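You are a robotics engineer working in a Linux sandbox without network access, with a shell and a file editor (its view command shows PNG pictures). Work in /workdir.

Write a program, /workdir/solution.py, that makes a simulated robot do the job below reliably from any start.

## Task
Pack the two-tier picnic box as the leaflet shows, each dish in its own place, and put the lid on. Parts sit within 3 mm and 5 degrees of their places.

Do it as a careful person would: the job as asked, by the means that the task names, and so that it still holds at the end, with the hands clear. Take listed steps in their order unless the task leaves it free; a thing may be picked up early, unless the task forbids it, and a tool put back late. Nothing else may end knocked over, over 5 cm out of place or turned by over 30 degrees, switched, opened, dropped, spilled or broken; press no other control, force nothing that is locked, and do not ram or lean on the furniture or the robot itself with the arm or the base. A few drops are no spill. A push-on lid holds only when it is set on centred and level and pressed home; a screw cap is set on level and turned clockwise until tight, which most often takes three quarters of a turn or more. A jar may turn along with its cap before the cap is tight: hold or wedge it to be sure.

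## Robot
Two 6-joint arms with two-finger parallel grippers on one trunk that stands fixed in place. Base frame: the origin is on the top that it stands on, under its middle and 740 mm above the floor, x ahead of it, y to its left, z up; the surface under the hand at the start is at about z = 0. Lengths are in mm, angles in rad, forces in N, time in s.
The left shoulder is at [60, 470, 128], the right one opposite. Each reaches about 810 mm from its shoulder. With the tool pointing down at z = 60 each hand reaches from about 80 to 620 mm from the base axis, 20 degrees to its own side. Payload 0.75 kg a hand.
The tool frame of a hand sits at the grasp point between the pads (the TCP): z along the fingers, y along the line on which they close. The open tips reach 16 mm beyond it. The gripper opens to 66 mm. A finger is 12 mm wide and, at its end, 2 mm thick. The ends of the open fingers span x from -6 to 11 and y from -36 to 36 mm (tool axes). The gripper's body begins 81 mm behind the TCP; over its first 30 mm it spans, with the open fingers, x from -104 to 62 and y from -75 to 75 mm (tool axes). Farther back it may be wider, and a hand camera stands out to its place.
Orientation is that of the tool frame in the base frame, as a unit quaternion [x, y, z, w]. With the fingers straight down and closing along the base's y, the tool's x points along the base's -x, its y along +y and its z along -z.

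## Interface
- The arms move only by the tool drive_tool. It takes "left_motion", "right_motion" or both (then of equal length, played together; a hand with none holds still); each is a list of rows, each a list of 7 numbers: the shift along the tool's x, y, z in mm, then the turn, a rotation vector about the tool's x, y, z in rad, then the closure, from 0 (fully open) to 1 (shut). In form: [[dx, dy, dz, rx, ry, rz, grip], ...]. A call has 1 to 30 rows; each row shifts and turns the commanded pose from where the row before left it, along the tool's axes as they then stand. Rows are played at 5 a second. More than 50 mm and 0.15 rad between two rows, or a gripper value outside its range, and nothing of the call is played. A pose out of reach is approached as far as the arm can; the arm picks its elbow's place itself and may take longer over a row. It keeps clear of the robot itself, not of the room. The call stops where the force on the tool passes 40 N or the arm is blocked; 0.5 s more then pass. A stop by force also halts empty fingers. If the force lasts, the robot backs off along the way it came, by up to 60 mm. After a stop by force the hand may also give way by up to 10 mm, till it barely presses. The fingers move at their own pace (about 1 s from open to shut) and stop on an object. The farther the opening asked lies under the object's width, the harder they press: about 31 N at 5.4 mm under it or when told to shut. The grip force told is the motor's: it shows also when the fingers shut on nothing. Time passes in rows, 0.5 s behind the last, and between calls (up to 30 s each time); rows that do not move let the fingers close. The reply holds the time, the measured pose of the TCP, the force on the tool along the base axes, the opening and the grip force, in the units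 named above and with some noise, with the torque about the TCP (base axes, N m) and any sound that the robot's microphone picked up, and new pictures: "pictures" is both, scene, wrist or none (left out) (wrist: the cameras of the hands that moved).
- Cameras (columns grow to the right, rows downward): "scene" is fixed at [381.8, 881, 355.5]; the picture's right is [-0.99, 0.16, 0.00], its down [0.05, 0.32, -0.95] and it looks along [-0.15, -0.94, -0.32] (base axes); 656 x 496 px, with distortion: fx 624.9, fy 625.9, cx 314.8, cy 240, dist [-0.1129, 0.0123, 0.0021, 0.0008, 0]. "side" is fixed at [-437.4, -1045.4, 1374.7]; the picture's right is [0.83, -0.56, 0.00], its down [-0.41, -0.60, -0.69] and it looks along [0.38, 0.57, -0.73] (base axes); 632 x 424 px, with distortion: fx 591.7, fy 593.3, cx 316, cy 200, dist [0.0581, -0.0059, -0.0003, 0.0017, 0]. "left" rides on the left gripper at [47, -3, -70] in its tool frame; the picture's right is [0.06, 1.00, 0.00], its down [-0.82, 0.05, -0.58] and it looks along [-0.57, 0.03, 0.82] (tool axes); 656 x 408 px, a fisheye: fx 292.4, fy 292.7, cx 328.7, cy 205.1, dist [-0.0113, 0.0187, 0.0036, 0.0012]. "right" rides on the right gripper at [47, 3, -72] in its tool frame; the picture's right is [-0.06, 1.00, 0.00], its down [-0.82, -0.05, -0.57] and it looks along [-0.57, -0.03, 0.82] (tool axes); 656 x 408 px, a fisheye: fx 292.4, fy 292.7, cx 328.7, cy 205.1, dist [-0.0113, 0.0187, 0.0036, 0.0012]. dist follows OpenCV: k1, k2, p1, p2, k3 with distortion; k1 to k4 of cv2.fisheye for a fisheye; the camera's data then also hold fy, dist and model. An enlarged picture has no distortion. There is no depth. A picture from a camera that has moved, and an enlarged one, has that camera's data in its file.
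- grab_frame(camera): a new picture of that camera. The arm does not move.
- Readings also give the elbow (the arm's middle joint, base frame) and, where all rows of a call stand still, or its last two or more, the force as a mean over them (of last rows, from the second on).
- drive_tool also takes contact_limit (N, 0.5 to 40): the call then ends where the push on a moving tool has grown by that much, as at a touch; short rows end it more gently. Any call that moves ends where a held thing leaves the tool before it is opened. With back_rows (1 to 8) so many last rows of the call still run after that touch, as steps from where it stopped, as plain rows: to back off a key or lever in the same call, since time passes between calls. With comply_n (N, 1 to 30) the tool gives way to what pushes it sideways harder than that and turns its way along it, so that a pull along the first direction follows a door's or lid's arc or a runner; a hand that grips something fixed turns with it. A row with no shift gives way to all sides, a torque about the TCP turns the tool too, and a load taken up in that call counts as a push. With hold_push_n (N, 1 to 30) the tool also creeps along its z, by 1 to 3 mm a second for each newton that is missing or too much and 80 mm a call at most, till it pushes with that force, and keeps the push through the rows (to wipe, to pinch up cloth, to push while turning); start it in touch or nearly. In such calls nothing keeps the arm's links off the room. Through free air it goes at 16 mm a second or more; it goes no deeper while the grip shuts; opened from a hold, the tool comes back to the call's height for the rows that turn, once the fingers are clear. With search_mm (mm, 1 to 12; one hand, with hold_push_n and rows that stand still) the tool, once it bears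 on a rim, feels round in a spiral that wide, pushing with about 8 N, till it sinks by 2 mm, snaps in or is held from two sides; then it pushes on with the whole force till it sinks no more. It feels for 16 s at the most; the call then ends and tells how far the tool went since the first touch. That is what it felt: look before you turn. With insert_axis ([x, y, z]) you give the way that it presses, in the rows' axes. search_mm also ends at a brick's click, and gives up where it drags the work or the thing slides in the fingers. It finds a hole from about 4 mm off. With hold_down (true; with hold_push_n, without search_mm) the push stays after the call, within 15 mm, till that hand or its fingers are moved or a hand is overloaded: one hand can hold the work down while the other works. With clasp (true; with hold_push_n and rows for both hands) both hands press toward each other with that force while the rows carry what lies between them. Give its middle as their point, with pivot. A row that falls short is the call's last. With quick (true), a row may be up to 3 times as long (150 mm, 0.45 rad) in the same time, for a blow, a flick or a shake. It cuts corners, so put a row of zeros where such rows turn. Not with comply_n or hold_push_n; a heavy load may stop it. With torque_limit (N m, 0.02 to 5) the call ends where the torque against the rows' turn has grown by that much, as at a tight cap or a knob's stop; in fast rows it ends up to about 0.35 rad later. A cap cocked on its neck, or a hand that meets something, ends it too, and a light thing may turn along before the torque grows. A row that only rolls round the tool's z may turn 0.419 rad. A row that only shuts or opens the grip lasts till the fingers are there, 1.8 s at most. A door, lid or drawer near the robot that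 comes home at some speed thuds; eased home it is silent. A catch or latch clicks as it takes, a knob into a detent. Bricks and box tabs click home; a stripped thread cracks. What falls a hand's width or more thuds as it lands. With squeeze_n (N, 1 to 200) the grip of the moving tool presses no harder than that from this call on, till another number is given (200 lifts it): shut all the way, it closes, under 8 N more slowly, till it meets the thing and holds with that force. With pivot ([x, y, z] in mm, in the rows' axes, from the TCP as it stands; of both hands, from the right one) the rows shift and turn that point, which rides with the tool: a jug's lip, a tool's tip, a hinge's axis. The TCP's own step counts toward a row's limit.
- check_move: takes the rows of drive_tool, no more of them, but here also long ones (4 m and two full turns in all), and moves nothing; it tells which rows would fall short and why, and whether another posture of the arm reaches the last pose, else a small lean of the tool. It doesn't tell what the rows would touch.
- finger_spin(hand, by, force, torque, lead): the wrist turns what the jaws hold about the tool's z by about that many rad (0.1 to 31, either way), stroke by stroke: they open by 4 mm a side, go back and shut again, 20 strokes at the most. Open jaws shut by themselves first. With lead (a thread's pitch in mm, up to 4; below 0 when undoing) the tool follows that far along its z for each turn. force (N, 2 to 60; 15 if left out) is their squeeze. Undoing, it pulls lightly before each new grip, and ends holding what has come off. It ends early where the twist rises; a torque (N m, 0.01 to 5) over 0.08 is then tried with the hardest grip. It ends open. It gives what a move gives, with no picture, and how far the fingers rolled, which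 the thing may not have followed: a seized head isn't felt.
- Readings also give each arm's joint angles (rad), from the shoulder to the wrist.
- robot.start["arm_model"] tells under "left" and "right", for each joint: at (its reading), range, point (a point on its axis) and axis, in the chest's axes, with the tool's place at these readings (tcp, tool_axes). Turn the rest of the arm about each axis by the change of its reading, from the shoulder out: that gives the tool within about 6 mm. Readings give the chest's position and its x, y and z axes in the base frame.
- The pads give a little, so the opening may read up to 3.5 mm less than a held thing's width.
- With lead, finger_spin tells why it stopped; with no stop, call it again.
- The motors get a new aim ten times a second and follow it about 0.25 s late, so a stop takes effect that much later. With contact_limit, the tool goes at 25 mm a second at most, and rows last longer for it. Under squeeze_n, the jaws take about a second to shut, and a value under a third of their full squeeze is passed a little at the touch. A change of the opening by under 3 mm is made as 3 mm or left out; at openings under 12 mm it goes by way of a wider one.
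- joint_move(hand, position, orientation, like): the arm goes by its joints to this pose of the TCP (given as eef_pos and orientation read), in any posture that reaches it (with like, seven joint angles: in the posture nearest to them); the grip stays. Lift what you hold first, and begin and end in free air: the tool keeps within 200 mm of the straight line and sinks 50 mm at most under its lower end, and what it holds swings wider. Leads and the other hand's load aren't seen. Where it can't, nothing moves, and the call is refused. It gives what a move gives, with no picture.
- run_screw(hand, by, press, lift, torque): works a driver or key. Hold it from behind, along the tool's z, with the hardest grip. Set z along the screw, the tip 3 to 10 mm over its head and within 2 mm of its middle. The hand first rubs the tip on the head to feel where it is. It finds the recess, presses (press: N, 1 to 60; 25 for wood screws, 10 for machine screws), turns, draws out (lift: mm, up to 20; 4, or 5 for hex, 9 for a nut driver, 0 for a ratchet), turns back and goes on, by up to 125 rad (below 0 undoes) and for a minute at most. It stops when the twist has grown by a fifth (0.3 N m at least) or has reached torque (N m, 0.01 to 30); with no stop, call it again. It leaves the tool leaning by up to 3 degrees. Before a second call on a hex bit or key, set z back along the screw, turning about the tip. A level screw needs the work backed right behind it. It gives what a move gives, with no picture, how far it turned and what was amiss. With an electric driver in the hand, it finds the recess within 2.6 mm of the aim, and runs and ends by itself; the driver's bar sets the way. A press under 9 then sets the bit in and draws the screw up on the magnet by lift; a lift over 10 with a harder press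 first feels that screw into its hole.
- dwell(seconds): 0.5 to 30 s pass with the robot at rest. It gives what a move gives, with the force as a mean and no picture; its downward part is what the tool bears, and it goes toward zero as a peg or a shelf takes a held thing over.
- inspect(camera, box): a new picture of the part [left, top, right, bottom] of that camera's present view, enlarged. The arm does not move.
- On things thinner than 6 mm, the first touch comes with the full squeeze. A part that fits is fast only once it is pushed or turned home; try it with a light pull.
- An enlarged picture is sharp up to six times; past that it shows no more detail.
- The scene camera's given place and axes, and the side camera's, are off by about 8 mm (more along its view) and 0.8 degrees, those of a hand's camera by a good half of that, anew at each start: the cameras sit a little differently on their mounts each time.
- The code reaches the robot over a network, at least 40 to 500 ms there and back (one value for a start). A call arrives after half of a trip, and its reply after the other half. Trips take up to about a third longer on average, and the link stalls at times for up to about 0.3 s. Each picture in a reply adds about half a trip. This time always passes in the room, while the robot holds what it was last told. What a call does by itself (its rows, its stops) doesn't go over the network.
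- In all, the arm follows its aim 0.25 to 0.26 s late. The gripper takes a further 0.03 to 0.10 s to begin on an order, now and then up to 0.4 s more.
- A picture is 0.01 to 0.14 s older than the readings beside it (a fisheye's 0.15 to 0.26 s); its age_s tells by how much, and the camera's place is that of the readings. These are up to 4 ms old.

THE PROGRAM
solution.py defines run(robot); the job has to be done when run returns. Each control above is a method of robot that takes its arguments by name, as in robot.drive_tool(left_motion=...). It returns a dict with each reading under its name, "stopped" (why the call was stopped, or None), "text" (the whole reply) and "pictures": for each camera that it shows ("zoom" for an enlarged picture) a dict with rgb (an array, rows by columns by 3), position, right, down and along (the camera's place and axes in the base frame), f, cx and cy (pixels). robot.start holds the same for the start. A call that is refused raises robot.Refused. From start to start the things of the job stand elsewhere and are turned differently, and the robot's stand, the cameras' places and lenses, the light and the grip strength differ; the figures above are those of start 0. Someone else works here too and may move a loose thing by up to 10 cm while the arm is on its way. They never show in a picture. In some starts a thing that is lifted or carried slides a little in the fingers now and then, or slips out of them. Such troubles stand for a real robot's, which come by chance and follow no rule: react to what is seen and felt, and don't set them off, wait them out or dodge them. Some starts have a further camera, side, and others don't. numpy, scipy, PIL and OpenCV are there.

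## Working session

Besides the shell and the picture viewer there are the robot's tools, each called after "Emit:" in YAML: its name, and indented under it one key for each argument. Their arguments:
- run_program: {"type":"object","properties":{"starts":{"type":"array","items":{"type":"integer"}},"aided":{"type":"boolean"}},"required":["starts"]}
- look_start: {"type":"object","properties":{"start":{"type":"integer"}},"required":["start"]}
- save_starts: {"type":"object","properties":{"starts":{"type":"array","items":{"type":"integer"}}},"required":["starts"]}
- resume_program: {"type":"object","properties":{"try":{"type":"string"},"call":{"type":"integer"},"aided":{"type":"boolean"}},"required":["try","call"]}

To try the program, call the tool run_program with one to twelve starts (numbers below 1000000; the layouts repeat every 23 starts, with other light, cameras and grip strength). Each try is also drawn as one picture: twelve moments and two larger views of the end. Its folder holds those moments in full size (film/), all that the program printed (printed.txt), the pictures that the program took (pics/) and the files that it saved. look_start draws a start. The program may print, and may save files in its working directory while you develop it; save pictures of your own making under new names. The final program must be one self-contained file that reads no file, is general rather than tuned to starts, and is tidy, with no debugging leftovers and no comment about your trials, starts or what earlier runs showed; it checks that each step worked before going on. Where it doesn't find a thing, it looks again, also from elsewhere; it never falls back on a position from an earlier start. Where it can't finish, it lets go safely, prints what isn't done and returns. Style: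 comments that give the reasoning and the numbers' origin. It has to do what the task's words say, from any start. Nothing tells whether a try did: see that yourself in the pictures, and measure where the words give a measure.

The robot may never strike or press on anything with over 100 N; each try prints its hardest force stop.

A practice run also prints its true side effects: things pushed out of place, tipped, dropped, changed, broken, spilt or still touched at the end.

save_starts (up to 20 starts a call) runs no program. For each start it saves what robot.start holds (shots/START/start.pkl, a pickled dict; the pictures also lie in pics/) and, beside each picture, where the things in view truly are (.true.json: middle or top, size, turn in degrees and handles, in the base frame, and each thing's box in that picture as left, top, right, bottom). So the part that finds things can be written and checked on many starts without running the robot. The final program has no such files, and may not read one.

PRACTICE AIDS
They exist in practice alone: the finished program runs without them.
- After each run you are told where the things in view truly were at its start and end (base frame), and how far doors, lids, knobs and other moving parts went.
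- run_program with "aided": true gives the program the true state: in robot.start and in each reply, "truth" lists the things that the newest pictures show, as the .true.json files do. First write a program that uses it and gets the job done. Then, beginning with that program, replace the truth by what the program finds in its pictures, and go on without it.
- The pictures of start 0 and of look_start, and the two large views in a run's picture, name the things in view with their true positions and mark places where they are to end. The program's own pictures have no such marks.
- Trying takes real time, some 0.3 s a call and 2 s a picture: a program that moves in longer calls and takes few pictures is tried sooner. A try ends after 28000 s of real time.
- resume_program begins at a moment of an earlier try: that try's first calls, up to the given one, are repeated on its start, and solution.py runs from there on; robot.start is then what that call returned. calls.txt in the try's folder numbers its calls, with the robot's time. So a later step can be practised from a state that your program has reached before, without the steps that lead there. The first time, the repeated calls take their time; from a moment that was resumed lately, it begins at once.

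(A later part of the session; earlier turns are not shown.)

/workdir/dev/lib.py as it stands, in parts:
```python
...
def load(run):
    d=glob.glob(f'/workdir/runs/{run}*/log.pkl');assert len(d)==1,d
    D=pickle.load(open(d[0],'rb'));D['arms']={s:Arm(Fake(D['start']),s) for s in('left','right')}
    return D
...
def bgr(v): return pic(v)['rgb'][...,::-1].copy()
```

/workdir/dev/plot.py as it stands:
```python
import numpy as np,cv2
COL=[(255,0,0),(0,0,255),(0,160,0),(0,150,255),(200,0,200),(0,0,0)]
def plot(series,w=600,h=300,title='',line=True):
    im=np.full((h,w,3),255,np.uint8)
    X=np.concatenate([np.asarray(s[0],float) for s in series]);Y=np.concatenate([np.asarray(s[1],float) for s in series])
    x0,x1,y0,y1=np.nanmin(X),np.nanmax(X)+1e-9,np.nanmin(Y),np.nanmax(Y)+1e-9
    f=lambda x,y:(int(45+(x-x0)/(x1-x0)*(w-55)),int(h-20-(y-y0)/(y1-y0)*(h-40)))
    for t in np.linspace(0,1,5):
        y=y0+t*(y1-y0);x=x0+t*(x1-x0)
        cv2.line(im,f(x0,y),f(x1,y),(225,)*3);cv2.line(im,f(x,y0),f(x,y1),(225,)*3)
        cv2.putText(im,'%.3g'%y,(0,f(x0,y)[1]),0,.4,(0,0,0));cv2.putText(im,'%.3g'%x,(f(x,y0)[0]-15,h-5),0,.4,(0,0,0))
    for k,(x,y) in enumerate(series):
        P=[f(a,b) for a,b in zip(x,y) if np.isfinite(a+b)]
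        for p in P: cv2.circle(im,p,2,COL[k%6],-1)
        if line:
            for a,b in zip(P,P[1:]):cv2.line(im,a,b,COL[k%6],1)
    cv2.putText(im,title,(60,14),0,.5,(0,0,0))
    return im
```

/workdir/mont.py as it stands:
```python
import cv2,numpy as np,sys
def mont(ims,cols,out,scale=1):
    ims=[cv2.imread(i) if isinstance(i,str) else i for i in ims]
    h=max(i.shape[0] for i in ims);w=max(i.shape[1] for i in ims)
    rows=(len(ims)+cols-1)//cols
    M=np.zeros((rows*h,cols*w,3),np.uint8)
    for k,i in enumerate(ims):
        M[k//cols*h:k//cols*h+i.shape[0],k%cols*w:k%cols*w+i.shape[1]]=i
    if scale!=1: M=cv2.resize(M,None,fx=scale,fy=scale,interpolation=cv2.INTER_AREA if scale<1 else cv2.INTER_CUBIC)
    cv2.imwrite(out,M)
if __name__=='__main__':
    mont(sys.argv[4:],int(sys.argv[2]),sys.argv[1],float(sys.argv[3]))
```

```bash
cd /workdir && ls -la . src dev runs && cat src/10_geom.py src/20_view.py
```

```text
.:
total 60
drwxr-xr-x  9 agent agent  4096 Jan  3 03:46 .
drwxr-xr-x 22 root  root   4096 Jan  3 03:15 ..
drwxr-xr-x  2 agent agent  4096 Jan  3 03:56 dev
-rw-r--r--  1 agent agent   606 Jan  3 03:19 mont.py
drwxr-xr-x  2 agent agent  4096 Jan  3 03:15 pics
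drwxr-xr-x 15 agent agent  4096 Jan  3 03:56 runs
drwxr-xr-x 25 agent agent  4096 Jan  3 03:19 shots
-rw-r--r--  1 agent agent 18199 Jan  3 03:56 solution.py
drwxr-xr-x  2 agent agent  4096 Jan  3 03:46 src
drwxr-xr-x  3 agent agent  4096 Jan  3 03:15 start0
drwxr-xr-x  2 agent agent  4096 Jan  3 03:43 v

dev:
total 144
drwxr-xr-x 2 agent agent  4096 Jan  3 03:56 .
drwxr-xr-x 9 agent agent  4096 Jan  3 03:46 ..
-rw-r--r-- 1 agent agent  1970 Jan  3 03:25 base.py
-rw-r--r-- 1 agent agent  1639 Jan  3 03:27 cam.py
-rw-r--r-- 1 agent agent   356 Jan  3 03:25 e1.py
-rw-r--r-- 1 agent agent  1826 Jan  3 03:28 e2.py
-rw-r--r-- 1 agent agent   764 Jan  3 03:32 e3.py
-rw-r--r-- 1 agent agent  1122 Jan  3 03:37 e4.py
-rw-r--r-- 1 agent agent  2460 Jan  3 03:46 e5.py
-rw-r--r-- 1 agent agent  1285 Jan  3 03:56 e6.py
-rw-r--r-- 1 agent agent  1903 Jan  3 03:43 errfit.py
-rw-r--r-- 1 agent agent  1991 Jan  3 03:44 errfit2.py
-rw-r--r-- 1 agent agent  4036 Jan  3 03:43 fit0.py
-rw-r--r-- 1 agent agent  1341 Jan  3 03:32 kin.py
-rw-r--r-- 1 agent agent  1282 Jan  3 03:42 lagfit.py
-rw-r--r-- 1 agent agent   662 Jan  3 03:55 lib.py
-rw-r--r-- 1 agent agent  1022 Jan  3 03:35 plot.py
-rw-r--r-- 1 agent agent  1316 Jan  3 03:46 rec.py
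-rw-r--r-- 1 agent agent 73197 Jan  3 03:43 tierfits.pkl

runs:
total 60
drwxr-xr-x 15 agent agent 4096 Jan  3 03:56 .
drwxr-xr-x  9 agent agent 4096 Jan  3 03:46 ..
drwxr-xr-x  4 agent agent 4096 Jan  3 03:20 003_start2
drwxr-xr-x  4 agent agent 4096 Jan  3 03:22 004_start2
drwxr-xr-x  3 agent agent 4096 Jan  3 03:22 005_start5
drwxr-xr-x  4 agent agent 4096 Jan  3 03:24 006_start2
drwxr-xr-x  4 agent agent 4096 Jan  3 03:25 007_start0
drwxr-xr-x  4 agent agent 4096 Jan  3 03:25 007_start1
drwxr-xr-x  4 agent agent 4096 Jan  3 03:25 007_start3
drwxr-xr-x  4 agent agent 4096 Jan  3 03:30 008_start3
drwxr-xr-x  4 agent agent 4096 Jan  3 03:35 009_start3
drwxr-xr-x  4 agent agent 4096 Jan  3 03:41 010_start3
drwxr-xr-x  4 agent agent 4096 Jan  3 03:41 010_start8
drwxr-xr-x  4 agent agent 4096 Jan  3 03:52 011_start4
drwxr-xr-x  4 agent agent 4096 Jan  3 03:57 012_start4

src:
total 32
drwxr-xr-x 2 agent agent 4096 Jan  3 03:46 .
drwxr-xr-x 9 agent agent 4096 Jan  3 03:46 ..
-rw-r--r-- 1 agent agent 2070 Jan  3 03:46 10_geom.py
-rw-r--r-- 1 agent agent 4313 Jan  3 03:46 20_view.py
-rw-r--r-- 1 agent agent 9215 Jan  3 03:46 30_arm.py
import cv2
import numpy as np
from scipy.ndimage import map_coordinates
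from scipy.optimize import least_squares
from scipy.spatial.transform import Rotation

DEG = np.pi / 180


class Trouble(Exception):
    """A step did not come out as intended; the message says how."""


# ---------------------------------------------------------------------------
# Poses are 4 x 4 matrices; lengths are in mm, angles in rad.
# ---------------------------------------------------------------------------

def pose(position=(0, 0, 0), turn=(0, 0, 0)):
    """The pose with this origin and this rotation vector."""
    T = np.eye(4)
    T[:3, :3] = cv2.Rodrigues(np.asarray(turn, float))[0]
    T[:3, 3] = position
    return T


def shift(x=0, y=0, z=0):
    return pose((x, y, z))


def spin(yaw):
    return pose(turn=(0, 0, yaw))


def flat(x, y, z, yaw):
    return pose((x, y, z), (0, 0, yaw))


def inv(T):
    return np.linalg.inv(T)


def apply(T, points):
    return np.asarray(points, float) @ T[:3, :3].T + T[:3, 3]


def twist(T):
    """Origin and rotation vector of a pose as six numbers."""
    return np.r_[T[:3, 3], Rotation.from_matrix(T[:3, :3]).as_rotvec()]


def yaw_of(T):
    return np.arctan2(T[1, 0], T[0, 0])


def tilt_of(T):
    return np.arccos(np.clip(T[2, 2], -1, 1))


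def levelled(T, z):
    return flat(T[0, 3], T[1, 3], z, yaw_of(T))


def wrap(angle, period=2 * np.pi):
    return (angle + period / 2) % period - period / 2


def unit(v):
    return v / (np.linalg.norm(v, axis=-1, keepdims=True) + 1e-12)


def between(A, B, share):
    """The pose that lies this share of the straight way from A to B."""
    step = twist(inv(A) @ B) * share
    return A @ pose(step[:3], step[3:])


def hand(yaw, lean=0.0, cant=0.0):
    """A tool that points down, its camera looking along the heading yaw.

    lean swings the fingertips forward about the line on which they close;
    cant swings them to the left of the heading.
    """
    return (spin(yaw) @ pose(turn=(0, np.pi, 0)) @ pose(turn=(0, -lean, 0))
            @ pose(turn=(-cant, 0, 0)))


# ---------------------------------------------------------------------------
# Pictures
# ---------------------------------------------------------------------------

def stated_pose(picture):
    """A camera's pose as the robot states it, from the motors' readings."""
    axes = np.array([picture["right"], picture["down"], picture["along"]], float).T
    u, _, vt = np.linalg.svd(axes)
    T = shift(*picture["position"])
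    T[:3, :3] = u @ vt
    return T


class View:
    """One picture of a hand camera, with the camera's calibrated pose."""

    def __init__(self, picture, camera_pose):
        self.rgb = cv2.GaussianBlur(picture["rgb"].astype(np.float32), (0, 0), 0.7)
        self.pose = camera_pose
        self.focal = np.array([picture["f"], picture.get("fy", picture["f"])])
        self.centre = np.array([picture["cx"], picture["cy"]])
        self.fisheye = picture["dist"][:4] if picture.get("model") == "fisheye" else None
        self.blind = np.zeros(self.rgb.shape[:2], np.uint8)
        if self.fisheye is not None:
            # The lens lights a circle as wide as the picture.
            rows, cols = np.indices(self.blind.shape)
            self.blind[np.hypot(cols - self.centre[0], rows - self.centre[1]) > 312] = 1

    def _bend(self, theta):
        return 1 + sum(k * theta ** (2 * i + 2) for i, k in enumerate(self.fisheye))

    def pixels(self, points):
        """Where points of the base frame show in the picture."""
        c = (np.asarray(points, float) - self.pose[:3, 3]) @ self.pose[:3, :3]
        if self.fisheye is None:
            scale = 1 / np.maximum(c[..., 2], 1e-3)
        else:
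            r = np.hypot(c[..., 0], c[..., 1]) + 1e-9
            theta = np.arctan2(r, c[..., 2])
            scale = theta * self._bend(np.minimum(theta, 1.3)) / r
        return self.centre + self.focal * c[..., :2] * scale[..., None]

    def rays(self, pixels):
        """The directions, in the base frame, in which these pixels look."""
        xy = (np.asarray(pixels, float) - self.centre) / self.focal
        depth = np.ones(xy.shape[:-1])
        if self.fisheye is not None:
            bent = np.linalg.norm(xy, axis=-1) + 1e-9
            theta = bent
            for _ in range(6):
                theta = bent / self._bend(theta)
            depth = bent / np.tan(theta)
        return unit(np.concatenate([xy, depth[..., None]], -1)) @ self.pose[:3, :3].T

    def on_level(self, pixels, z):
        """The points at height z that show at these pixels."""
        d = self.rays(pixels)
        return self.pose[:3, 3] + d * ((z - self.pose[2, 3]) / d[..., 2])[..., None]

    def sample(self, image, pixels):
        return map_coordinates(image, [pixels[..., 1], pixels[..., 0]], order=1, mode="nearest")

    def sees(self, pixels):
        """Which of these pixels lie in the picture and are not covered."""
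        h, w = self.blind.shape
        u, v = np.rint(pixels[..., 0]).astype(int), np.rint(pixels[..., 1]).astype(int)
        inside = (u >= 2) & (u < w - 2) & (v >= 2) & (v < h - 2)
        return inside & (self.blind[np.clip(v, 0, h - 1), np.clip(u, 0, w - 1)] == 0)

    def cover(self, points, margin=4):
        """Mark what a convex body with these corners hides, plus a margin in pixels."""
        # The fisheye bends straight lines, so points along all chords are drawn.
        share = np.linspace(0, 1, 7)[:, None, None, None]
        chords = (points[:, None] * share + points[None] * (1 - share)).reshape(-1, 3)
        chords = chords[(chords - self.pose[:3, 3]) @ self.pose[:3, 2] > 3]
        if len(chords) > 2:
            hull = cv2.convexHull(np.clip(self.pixels(chords), -3000, 3000).astype(np.int32))
            cv2.fillConvexPoly(self.blind, hull, 1)
            cv2.polylines(self.blind, [hull], True, 1, 2 * margin + 1)

    def plan(self, image, z, centre, half, step):
        """The image as seen straight from above on the level z, NaN where unseen.

        Also returns the base frame's x and y for each of its cells.
        """
        ticks = np.arange(-half, half + step / 2, step)
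        x, y = np.meshgrid(centre[0] + ticks, centre[1] + ticks, indexing="ij")
        uv = self.pixels(np.stack([x, y, np.full_like(x, z)], -1))
        return np.where(self.sees(uv), self.sample(image, uv), np.nan), x, y
```

```bash
cd /workdir && cat src/30_arm.py dev/rec.py dev/lib.py dev/e5.py
```

```text
# ---------------------------------------------------------------------------
# Arms
# ---------------------------------------------------------------------------

JOINTS = [0, 1, 3, 4, 5, 6]     # the third of the seven listed joints is rigid
# The two links add up to 606 mm; the robot calls the arm stretched near 602.
REACH = 594.0
WRIST_TO_TCP = 199.7


class Arm:
    """One arm: its true pose, and moves that make up for the joints' friction."""

    def __init__(self, robot, side):
        self.robot, self.side = robot, side
        self.sign = 1 if side == "left" else -1
        model = robot.start["arm_model"][side]
        chest = np.array([0, 0, round(robot.start["chest position"][2])])
        self.zero = np.array(model["at"])[JOINTS]
        self.limits = np.array(model["range"])[JOINTS]
        self.points = np.array(model["point"])[JOINTS] + chest
        self.axes = unit(np.array(model["axis"])[JOINTS])
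        self.tool_at_zero = shift(*(model["tcp"] + chest))
        self.tool_at_zero[:3, :3] = Rotation.from_matrix(np.array(model["tool_axes"]).T).as_matrix()
        self.shoulder = self.points[1]
        # What calibration finds: true minus read joint angles, and how the
        # camera truly sits against its stated place.
        self.offsets = np.zeros(6)
        self.mount = np.eye(4)
        self.closure = 0.0
        self.direction = np.zeros(6)    # which way each joint moved last
        self.drift = np.zeros(6)        # the part of its lag that lag() does not foresee
        self.take_in(robot.start)
        self.command = self.read

    # -- kinematics ---------------------------------------------------------

    def forward(self, q):
        """The tool's pose at the joint angles q, and its Jacobian."""
        T, axes, points = np.eye(4), [], []
        for axis, point, angle in zip(self.axes, self.points, q - self.zero):
            axes.append(T[:3, :3] @ axis)
            points.append(apply(T, point))
            joint = pose(turn=axis * angle)
            joint[:3, 3] = point - joint[:3, :3] @ point
            T = T @ joint
        T = T @ self.tool_at_zero
        axes = np.array(axes)
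        return T, np.vstack([np.cross(axes, T[:3, 3] - np.array(points)).T, axes.T])

    def inverse(self, T, q):
        """The joint angles nearest to q that give the pose T."""
        for _ in range(40):
            now, jacobian = self.forward(q)
            error = np.r_[T[:3, 3] - now[:3, 3], twist(T @ inv(now))[3:]]
            if np.abs(error[:3]).max() < 0.01 and np.abs(error[3:]).max() < 5e-5:
                return q
            step = np.linalg.solve(jacobian, error)
            q = q + step * min(1, 0.3 / np.abs(step).max())
        raise Trouble(f"the {self.side} arm cannot reach {T[:3, 3].round()}")

    def stretch(self, T):
        """Shoulder-to-wrist distance with the tool at T."""
        return np.linalg.norm(apply(T, (0, 0, -WRIST_TO_TCP)) - self.shoulder)

    def roll(self, T):
        """About how far the wrist is rolled from its middle with the tool at T."""
        out = apply(T, (0, 0, -WRIST_TO_TCP)) - self.shoulder
        return wrap(np.arctan2(T[1, 1], T[0, 1]) - np.pi / 2 - np.arctan2(out[1], out[0]))

    def reaches(self, T, spare=0.0):
        return 190 < self.stretch(T) < REACH - spare and abs(self.roll(T)) < 2.7

    def take_in(self, reply):
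        self.reply = reply
        self.read = shift(*reply[self.side + "_eef_pos"])
        self.read[:3, :3] = Rotation.from_quat(reply[self.side + "_orientation"]).as_matrix()
        # The pose is stated more finely than the joint angles are.
        self.q = self.inverse(self.read, np.array(reply[self.side + "_joint angles"])[JOINTS])
        self.width = reply[self.side + "_gripper_width"]

    @property
    def tool(self):
        """Where the tool truly is."""
        return self.forward(self.q + self.offsets)[0]

    def true_camera(self, q, stated, offsets, mount):
        return self.forward(q + offsets)[0] @ inv(self.forward(q)[0]) @ stated @ mount

    # -- moving -------------------------------------------------------------

    def lag(self, q, direction):
        """How far each joint's command lies from where the joint comes to rest.

        Measured on moves through free air: a joint sticks within a band about
        its command, which at the shoulder grows with the arm's lever.
        """
        wrist = apply(self.forward(q)[0], (0, 0, -WRIST_TO_TCP))
        lever = np.linalg.norm((wrist - self.shoulder)[:2])
        middle = np.array([0, -0.048 * lever, -10, 0, 0, 0])
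        band = np.array([2, 0.042 * lever, 7, 2.5, 2.5, 2.5])
        return (middle + direction * band) / 1000

    def call(self, name, **arguments):
        self.take_in(getattr(self.robot, name)(**arguments))
        return self.reply

    def synchronise(self, T):
        """Go to T by the joints: this sets the commanded pose, to which rows add up."""
        self.call("joint_move", hand=self.side, position=T[:3, 3].tolist(),
                  orientation=Rotation.from_matrix(T[:3, :3]).as_quat().tolist())
        self.command = T

    def play(self, commands, rest=0, **options):
        """Drive through these commanded poses, one row each where the limits allow."""
        rows = []
        for target in commands:
            step = twist(inv(self.command) @ target)
            count = int(max(np.linalg.norm(step[:3]) / 49, np.linalg.norm(step[3:]) / 0.147)) + 1
            start = self.command
            for i in range(count):
                end = between(start, target, (i + 1) / count)
                rows.append([*twist(inv(self.command) @ end).tolist(), self.closure])
                self.command = end
        rows += [[0.0] * 6 + [self.closure]] * rest
        for first in range(0, len(rows), 30):
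            reply = self.call("drive_tool", **{self.side + "_motion": rows[first:first + 30]}, **options)
            if reply["stopped"] or "short by" in reply["text"]:
                if "commanded pose is now the measured one" in (reply["stopped"] or ""):
                    self.command = self.read
                else:
                    self.synchronise(self.read)
                self.direction[:] = 0
                raise Trouble(f"the {self.side} arm was stopped: {reply['stopped'] or 'out of reach'}")

    def move(self, *goals, pace=25.0, rest=1, free=True, start=None, **options):
        """Move the true tool along straight lines through the goals, pace mm a row.

        With free=False the tool may bear on something, so what it falls short
        by is not taken for friction.
        """
        here = self.tool if start is None else start
        path = []
        for goal in goals:
            step = twist(inv(here) @ goal)
            count = int(max(np.linalg.norm(step[:3]), 250 * np.linalg.norm(step[3:])) / pace) + 1
            path += [between(here, goal, (i + 1) / count) for i in range(count)]
            here = goal
        q = self.q if start is None else self.inverse(start, self.q + self.offsets) - self.offsets
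        turned_at, direction, commands = q.copy(), self.direction.copy(), []
        for T in path:
            q = self.inverse(T, q + self.offsets) - self.offsets
            if np.any(q < self.limits[:, 0] + 0.05) or np.any(q > self.limits[:, 1] - 0.05):
                raise Trouble(f"a joint of the {self.side} arm would meet its limit")
            # A joint is sent across its band only for more than the readings' grain.
            moved = np.abs(q - turned_at) > 0.0006
            direction[moved] = np.sign(q - turned_at)[moved]
            turned_at[moved] = q[moved]
            commands.append(self.forward(q + self.lag(q, direction) + self.drift)[0])
        self.direction = direction
        self.play(commands, rest, **options)
        if free:
            self.drift = self.inverse(self.command, q) - self.q - self.lag(self.q, direction)

    def miss(self, goal, point=(0, 0, 0)):
        """How far a point of the tool is off sideways and in height, and the angle off."""
        error = apply(goal, point) - apply(self.tool, point)
        return np.hypot(*error[:2]), abs(error[2]), np.linalg.norm(twist(inv(self.tool) @ goal)[3:])

    def settle(self, goal, side=0.5, height=1.5, angle=0.4 * DEG, tries=6):
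        """Correct the tool's pose until the readings put it that near to the goal."""
        for _ in range(tries):
            if np.all(np.array(self.miss(goal)) < (side, height, angle)):
                return True
            self.move(goal)
        return False

    def grip(self, opening, force=None):
        """Set the fingers to an opening in mm; 0 shuts them with this force."""
        self.closure = float(np.clip(1 - opening / 66, 0, 1))
        self.play([], rest=4, **({} if force is None else {"squeeze_n": force}))

    def look(self):
        picture = self.robot.grab_frame(camera=self.side)["pictures"][self.side]
        return self.view_of(picture)

    def view_of(self, picture):
        stated = stated_pose(picture)
        view = View(picture, self.true_camera(self.q, stated, self.offsets, self.mount))
        view.q, view.stated, view.tool = self.q, stated, self.tool
        return view


import pickle, time, os
class Rec:
    """dev: logs calls"""
    def __init__(s,robot):
        s._r=robot;s.start=robot.start;s.Refused=robot.Refused;s.log=[];s.n=0;s.truth={}
        s.note(robot.start)
    def note(s,r):
        for t in r.get('truth') or []: s.truth.setdefault(t['name'],[]);
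        s.last_truth=r.get('truth') or getattr(s,'last_truth',None)
    def __getattr__(s,name):
        def f(**k):
            r=getattr(s._r,name)(**k);s.n+=1;s.note(r)
            s.log.append((s.n,name,k,{a:b for a,b in r.items() if a!='pictures'}))
            return r
        return f
VIEWS=[]
def keep(tag,arm,picture,view,**more):
    p=dict(picture);p['rgb']=cv2.imencode('.png',p['rgb'])[1]
    VIEWS.append(dict(tag=tag,side=arm.side,picture=p,pose=view.pose,q=view.q,stated=view.stated,tool=view.tool,width=arm.width,call=arm.robot.n,truth=arm.robot.last_truth,**more))
def snap(arm,tag,box=None):
    picture=(arm.robot.grab_frame(camera=arm.side)['pictures'][arm.side] if box is None else arm.robot.inspect(camera=arm.side,box=[int(b) for b in box])['pictures']['zoom'])
    v=arm.view_of(picture);keep(tag,arm,picture,v);return v
def dump(robot,**more):
    st={k:v for k,v in robot.start.items() if k!='pictures'}
    pickle.dump(dict(views=VIEWS,log=robot.log,start=st,**more),open('log.pkl','wb'))
import sys,glob,pickle
sys.path.insert(0,'/workdir');sys.path.insert(0,'/workdir/dev')
for f in sorted(glob.glob('/workdir/src/[1-9]*.py')): exec(compile(open(f).read(),f,'exec'))
from mont import mont
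from plot import plot
np.set_printoptions(suppress=True,linewidth=220,precision=2)
class Fake:
    def __init__(s,start): s.start=start
def load(run):
    d=glob.glob(f'/workdir/runs/{run}*/log.pkl');assert len(d)==1,d
    D=pickle.load(open(d[0],'rb'));D['arms']={s:Arm(Fake(D['start']),s) for s in('left','right')}
    return D
def pic(v):
    p=dict(v['picture']);p['rgb']=cv2.imdecode(p['rgb'],1);return p
def bgr(v): return pic(v)['rgb'][...,::-1].copy()
def aim_camera(target,yaw,dist,down,lean,cant=0):
    """tool pose with camera at dist from target, seeing it at 'down' below the horizon"""
    R=hand(yaw,lean,cant)
    cam=np.array(target)-dist*np.array([np.cos(yaw)*np.cos(down),np.sin(yaw)*np.cos(down),-np.sin(down)])
    return shift(*(cam-apply(R,(47,0,-71))))@R
def run(robot):
    robot=Rec(robot)
    try: body(robot)
    finally: dump(robot)
def body(robot):
    A={s:Arm(robot,s) for s in('left','right')}
    park={s:shift(230,a.sign*400,280)@hand(0) for s,a in A.items()}
    for s,a in A.items(): a.synchronise(park[s])
    rng=np.random.default_rng(0)
    for s,a in A.items():
        g=-a.sign
        for yaw,dist,down,lean,cant in [(0,210,68,0,0),(-25,190,62,5,15),(45,170,66,0,-10),(90,200,64,15,0),(90,170,75,-8,12),(130,210,64,0,-15),(60,260,55,20,0)]:
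            T=aim_camera((340,0,52),g*yaw*DEG,dist,down*DEG,lean*DEG,g*cant*DEG)
            print(s,T[:3,3].round(),round(a.stretch(T)),round(a.roll(T),2))
            if not a.reaches(T): continue
            a.move(T,rest=2);print('   miss',np.round(a.miss(T),3));snap(a,'cal')
        for i in range(10):
            T=shift(300+rng.uniform(-30,30),-g*(30+rng.uniform(-10,30)),110+rng.uniform(0,30))@hand(g*rng.uniform(40,90)*DEG,10*DEG)
            out=[]
            for k in range(6):
                a.move(T);m=a.miss(T);out.append('%.1f/%.1f/%.2f'%(m[0],m[1],m[2]/DEG))
            T=shift(0,0,-25)@T;a.move(T,pace=6);m=a.miss(T)
            print(' '.join(out),'| down %.1f/%.1f/%.2f'%(m[0],m[1],m[2]/DEG))
            a.move(shift(0,0,30)@T)
        if s=='right':
            for yaw,dist,down,lean in [(0,220,68,0),(-60,220,68,0),(60,220,68,0),(100,200,68,0)]:
                a.move(aim_camera((365,-255,58),yaw*DEG,dist,down*DEG,lean*DEG),rest=2);snap(a,'red')
            for P,yaw in [((190,-180,34),0),((190,-350,34),0),((170,-250,34),90)]:
                a.move(aim_camera(P,yaw*DEG,250,70*DEG,0),rest=2);snap(a,'cups')
            for yaw,dist,down in [(0,200,70),(90,220,70),(50,200,62)]:
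                a.move(aim_camera((160,0,44),yaw*DEG,dist,down*DEG,0),rest=2);snap(a,'rack')
        else:
            for P,yaw in [((360,290,30),0),((360,290,30),-90)]:
                a.move(aim_camera(P,yaw*DEG,240,70*DEG,0),rest=2);snap(a,'tray')
            for P,yaw in [((110,245,20),-90),((110,245,20),-20)]:
                a.move(aim_camera(P,yaw*DEG,240,70*DEG,0),rest=2);snap(a,'lid')
        a.move(park[s])
```

```bash
cd /workdir && cat dev/fit0.py dev/errfit2.py; cat mont.py
```

```text
import sys;sys.path.insert(0,'dev')
from kin import *
from cam import *
from plot import *
from mont import mont
import pickle
from scipy.ndimage import map_coordinates
def redness(rgb):
    a=cv2.GaussianBlur(rgb.astype(np.float32),(0,0),.7)
    return a[...,0]-(a[...,1]+a[...,2])/2
def rect(L,W,z,step=4,gap=3):
    P=[];N=[]
    for s in(-1,1):
        for t in np.arange(-L/2+gap,L/2-gap+.01,step):P.append([t,s*W/2,z]);N.append([0,-s,0])
        for t in np.arange(-W/2+gap,W/2-gap+.01,step):P.append([s*L/2,t,z]);N.append([-s,0,0])
    return np.array(P,float),np.array(N,float)
def fmask(cam,uv):
    x=np.abs(uv[:,0]-330);y=uv[:,1]
    return ((x>85)&(y>150+(x-100)*.3))|(x>315)|(y<2)|(y>405)|(np.hypot(x,y-204)>320)
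def fit(cam,F,P,N,R,t,widths=(25,16,10,6,4,3,3)):
    # R,t: object in camera
    for w in widths:
        C=P@R.T+t;uv=cam.pix(C)
        T=np.cross(N,[0,0,1]);d=cam.pix((P+T*.1)@R.T+t)-uv;d/=np.linalg.norm(d,axis=1)[:,None]
        n=np.stack([-d[:,1],d[:,0]],1);n*=np.sign(((cam.pix((P+N*.1)@R.T+t)-uv)*n).sum(1))[:,None]
        s=np.arange(-w-1,w+1.01,.5)
        X=uv[:,None]+s[None,:,None]*n[:,None]
        pr=map_coordinates(F,[X[...,1],X[...,0]],order=1,mode='nearest')
        g=pr[:,4:]-pr[:,:-4];s=s[2:-2]
        k=np.clip(g.argmax(1),1,len(s)-2);i=np.arange(len(P));a,b,c=g[i,k-1],g[i,k],g[i,k+1]
        off=s[k]+.5*np.clip(.5*(a-c)/np.minimum(a-2*b+c,-1e-6),-1,1)
        E=uv+off[:,None]*n
        ok=(b>20)&~fmask(cam,E)&~fmask(cam,uv)
        if ok.sum()<20:return None
        for it in range(4):
            C=P@R.T+t;u0=cam.pix(C);r=((E-u0)*n).sum(1)
            G=np.stack([((cam.pix(C+np.eye(3)[a]*.01)-u0)*n).sum(1)/.01 for a in range(3)],1)
            J=np.hstack([G,np.cross(C-t,G)])
            wt=ok/(1+(r/(w/5))**2)**2
            H=J.T@(J*wt[:,None])
            dx=np.linalg.solve(H+np.diag([1e-3]*3+[10]*3),J.T@(wt*r))
            t=t+dx[:3];R=rv2m(dx[3:])@R
    inl=ok&(abs(r)<1)
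    return R,t,inl.sum(),np.sqrt(np.mean(r[inl]**2)),E,inl,np.sqrt(np.diag(np.linalg.inv(H+1e-9*np.eye(6))))
def tier_init(cam,F):
    xs,ys=np.meshgrid(np.arange(200,480,2.),np.arange(-170,170,2.),indexing='ij')
    uv=cam.proj(np.stack([xs,ys,xs*0+52],-1).reshape(-1,3))
    v=map_coordinates(F,[uv[:,1],uv[:,0]],order=1,mode='nearest');bad=fmask(cam,uv)
    m=np.where(bad,0,np.where(v>25,1,-1)).reshape(xs.shape).astype(np.float32)
    best=None
    for yaw in range(-102,-77,3):
        a,b=np.meshgrid(np.arange(-110,111,2.),np.arange(-120,121,2.),indexing='ij')
        c,s=np.cos(np.radians(yaw)),np.sin(np.radians(yaw));u=a*c+b*s;w=-a*s+b*c
        d=np.maximum(abs(u)-93,abs(w)-73);k=np.where(d<0,1,np.where(d<12,-2,0)).astype(np.float32)
        sc=cv2.filter2D(m,-1,k,borderType=cv2.BORDER_CONSTANT);i=np.unravel_index(sc.argmax(),sc.shape)
        if best is None or sc[i]>best[0]:best=(sc[i],xs[i],ys[i],yaw)
    return best[1:]
if __name__=='__main__':
  P,N=rect(186,146,52);out={}
  for run in ['010_start3','010_start8']:
    L=pickle.load(open(f'runs/{run}/log.pkl','rb'));ims=[]
    for l in L:
        if l[0]!='tier':continue
        h='left' if 'left_motion' in l[1] else 'right';r=l[2]
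        cam=Cam(r['pictures'][h]);F=redness(cam.rgb)
        x,y,yaw=tier_init(cam,F)
        R=cam.R.T@rv2m([0,0,np.radians(yaw)]);t=cam.R.T@([x,y,0]-cam.pos)
        f=fit(cam,F,P,N,R,t)
        if f is None: continue
        R,t,n,rms,E,inl,sd=f
        Rw=cam.R@R;tw=cam.R@t+cam.pos
        print(run[-1],h[0],n,'%.2f'%rms,tw.round(1),np.degrees(m2rv(Rw@rv2m([0,0,np.pi/2]))).round(1),np.round(r[h+'_joint angles'],2)[J6],np.round(r[h+'_eef_pos']))
        out.setdefault((run,h),[]).append((r[h+'_joint angles'],r[h+'_eef_pos'],r[h+'_orientation'],cam.R,cam.pos,R,t,n,rms,L[0][2]['arm_model'][h],l[3][h]))
        im=cam.rgb[...,::-1].copy()
        for e,k in zip(cam.pix(P@R.T+t),inl):cv2.circle(im,tuple(int(round(v)) for v in e),1,(0,255,0) if k else(255,0,0),-1)
        ims.append(im)
    mont(ims[::5],4,f'v/{run}.png',.7)
  pickle.dump(out,open('dev/tierfits.pkl','wb'))
import sys;sys.path.insert(0,'dev')
from fit0 import *
from scipy.optimize import least_squares
np.set_printoptions(suppress=True,linewidth=200,precision=2)
P,N=rect(186,146,52)
for run in ['010_start3','010_start8']:
    L=pickle.load(open(f'runs/{run}/log.pkl','rb'));obs=[]
    K={h:Kin(L[0][2]['arm_model'][h]) for h in('left','right')}
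    for l in L:
        if l[0]!='tier':continue
        h='left' if 'left_motion' in l[1] else 'right';r=l[2]
        cam=Cam(r['pictures'][h]);F=redness(cam.rgb)
        x,y,yaw=tier_init(cam,F)
        R=cam.R.T@rv2m([0,0,np.radians(yaw)]);t=cam.R.T@([x,y,0]-cam.pos)
        f=fit(cam,F,P,N,R,t)
        if f is None: continue
        R,t,n,rms,E,inl,sd=f
        if n<70 or rms>.3: continue
        Rt=Rot.from_quat(r[h+'_orientation']).as_matrix();p=np.array(r[h+'_eef_pos'])
        q=K[h].ik(p,Rt,np.array(r[h+'_joint angles'])[J6])
        obs.append(dict(h=h,q=q,mR=Rt.T@cam.R,mp=Rt.T@(cam.pos-p),ray=cam.rays(E[inl]),P=P[inl],N=N[inl]))
    for h in K: print(h,np.array([o['mp'] for o in obs if o['h']==h]).mean(0),np.array([o['mp'] for o in obs if o['h']==h]).std(0))
    def res(x):
        r=[]
        for o in obs:
            a=x[:12] if o['h']=='left' else x[12:24]
            p,R=K[o['h']].fk(o['q']+a[:6]*1e-3)
            cp=p+R@(o['mp']+a[6:9]);cR=R@rv2m(a[9:12]*1e-3)@o['mR']
            Ro=rv2m([0,0,x[26]*1e-3]);Pm=o['P']*[x[27]/186,x[28]/146,x[29]/52]
            C=(Pm@Ro.T+[x[24],x[25],0]-cp)@cR;T=np.cross(o['N'],[0,0,1])@Ro.T@cR
            n=np.cross(C,T);n/=np.linalg.norm(n,axis=1)[:,None]
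            r.append((n*o['ray']).sum(1)*292-x[30])
        return np.concatenate(r)
    x0=np.zeros(31);x0[24:30]=[340,0,-1570,186,146,52]
    sd=np.r_[[10,10,10,50,50,50,4,4,4,8,8,8]*2,[1e3]*6,1]
    f=least_squares(lambda x:np.r_[res(x)/1.5,(x-x0)/sd],x0,x_scale='jac');x=f.x
    print(run,res(x).std());print(x[:12]);print(x[12:24]);print(x[24:]);s=np.sqrt(np.diag(np.linalg.inv(f.jac.T@f.jac)));print('sd',s[:12],s[24:])
import cv2,numpy as np,sys
def mont(ims,cols,out,scale=1):
    ims=[cv2.imread(i) if isinstance(i,str) else i for i in ims]
    h=max(i.shape[0] for i in ims);w=max(i.shape[1] for i in ims)
    rows=(len(ims)+cols-1)//cols
    M=np.zeros((rows*h,cols*w,3),np.uint8)
    for k,i in enumerate(ims):
        M[k//cols*h:k//cols*h+i.shape[0],k%cols*w:k%cols*w+i.shape[1]]=i
    if scale!=1: M=cv2.resize(M,None,fx=scale,fy=scale,interpolation=cv2.INTER_AREA if scale<1 else cv2.INTER_CUBIC)
    cv2.imwrite(out,M)
if __name__=='__main__':
    mont(sys.argv[4:],int(sys.argv[2]),sys.argv[1],float(sys.argv[3]))
```

```bash
cd /workdir && cat > dev/t1.py <<'E'
exec(open('dev/lib.py').read())
D=load('011_start4')
print([(i,v['tag'],v['side'],v['width']) for i,v in enumerate(D['views'])])
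mont([bgr(v) for v in D['views'] if v['tag']=='cal'],4,'v/a.png',.7)
mont([bgr(v) for v in D['views'] if v['tag']!='cal'],3,'v/b.png',1)
for t in D['start']['truth']: print(t)
E
python3 dev/t1.py
```

```text
[(0, 'cal', 'left', 66.0), (1, 'cal', 'left', 66.0), (2, 'cal', 'left', 66.0), (3, 'cal', 'left', 66.0), (4, 'cal', 'left', 66.0), (5, 'cal', 'left', 66.0), (6, 'tray', 'left', 66.0), (7, 'tray', 'left', 66.0), (8, 'lid', 'left', 66.0), (9, 'lid', 'left', 66.0), (10, 'cal', 'right', 66.0), (11, 'cal', 'right', 66.0), (12, 'cal', 'right', 66.0), (13, 'cal', 'right', 66.0), (14, 'cal', 'right', 66.0), (15, 'cal', 'right', 66.0), (16, 'red', 'right', 66.0), (17, 'red', 'right', 66.0), (18, 'red', 'right', 66.0), (19, 'red', 'right', 66.0), (20, 'cups', 'right', 66.0), (21, 'cups', 'right', 66.0), (22, 'cups', 'right', 66.0), (23, 'rack', 'right', 66.0), (24, 'rack', 'right', 66.0), (25, 'rack', 'right', 66.0)]
{'name': 'red tier', 'centre': [355.0, -272.0, 29.0], 'size': [196.0, 156.0, 58.0], 'yaw': -69.0, 'tilt': 0, 'foot_top_z': [0.0, 58.0]}
{'name': 'black lid', 'centre': [146.0, 251.0, 21.0], 'size': [196.0, 156.0, 42.0], 'yaw': -93.0, 'tilt': 0, 'foot_top_z': [0.0, 42.0]}
{'name': 'long gold divider', 'centre': [161.0, 27.0, 25.0], 'size': [185.0, 4.0, 38.0], 'yaw': -73.0, 'tilt': 0, 'foot_top_z': [6.0, 44.0]}
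{'name': 'short gold divider', 'centre': [199.0, 38.0, 25.0], 'size': [145.0, 4.0, 38.0], 'yaw': -73.0, 'tilt': 0, 'foot_top_z': [6.0, 44.0]}
{'name': 'green divider', 'centre': [123.0, 15.0, 25.0], 'size': [185.0, 4.0, 38.0], 'yaw': -73.0, 'tilt': 0, 'foot_top_z': [6.0, 44.0]}
{'name': 'black bean cup', 'centre': [196.0, -145.0, 17.0], 'size': [52.0, 52.0, 34.0], 'yaw': 123.0, 'tilt': 0, 'foot_top_z': [0.0, 34.0]}
{'name': 'green bean cup', 'centre': [158.0, -327.0, 17.0], 'size': [52.0, 52.0, 34.0], 'yaw': 93.0, 'tilt': 0, 'foot_top_z': [0.0, 34.0]}
{'name': 'potato salad cup', 'centre': [98.0, -171.0, 17.0], 'size': [52.0, 52.0, 34.0], 'yaw': 114.0, 'tilt': 0, 'foot_top_z': [0.0, 34.0]}
{'name': 'carrot salad cup', 'centre': [327.0, -468.0, 17.0], 'size': [52.0, 52.0, 34.0], 'yaw': 94.0, 'tilt': 0, 'foot_top_z': [0.0, 34.0]}
{'name': 'rice barrel', 'centre': [333.0, 215.0, 19.0], 'size': [32.0, 52.0, 31.0], 'yaw': -76.0, 'tilt': 0, 'foot_top_z': [4.0, 35.0]}
{'name': 'rice barrel', 'centre': [320.0, 288.0, 19.0], 'size': [32.0, 52.0, 31.0], 'yaw': -83.0, 'tilt': 0, 'foot_top_z': [4.0, 35.0]}
{'name': 'rice barrel', 'centre': [306.0, 362.0, 19.0], 'size': [32.0, 52.0, 31.0], 'yaw': -78.0, 'tilt': 0, 'foot_top_z': [4.0, 35.0]}
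{'name': 'sushi roll', 'centre': [415.0, 209.0, 18.0], 'size': [36.0, 36.0, 28.0], 'yaw': 100.0, 'tilt': 0, 'foot_top_z': [4.0, 32.0]}
{'name': 'sushi roll', 'centre': [403.0, 271.0, 18.0], 'size': [36.0, 36.0, 28.0], 'yaw': 170.0, 'tilt': 0, 'foot_top_z': [4.0, 32.0]}
{'name': 'sushi roll', 'centre': [392.0, 334.0, 18.0], 'size': [36.0, 36.0, 28.0], 'yaw': -120.0, 'tilt': 0, 'foot_top_z': [4.0, 32.0]}
{'name': 'sushi roll', 'centre': [380.0, 397.0, 18.0], 'size': [36.0, 36.0, 28.0], 'yaw': -50.0, 'tilt': 0, 'foot_top_z': [4.0, 32.0]}
```

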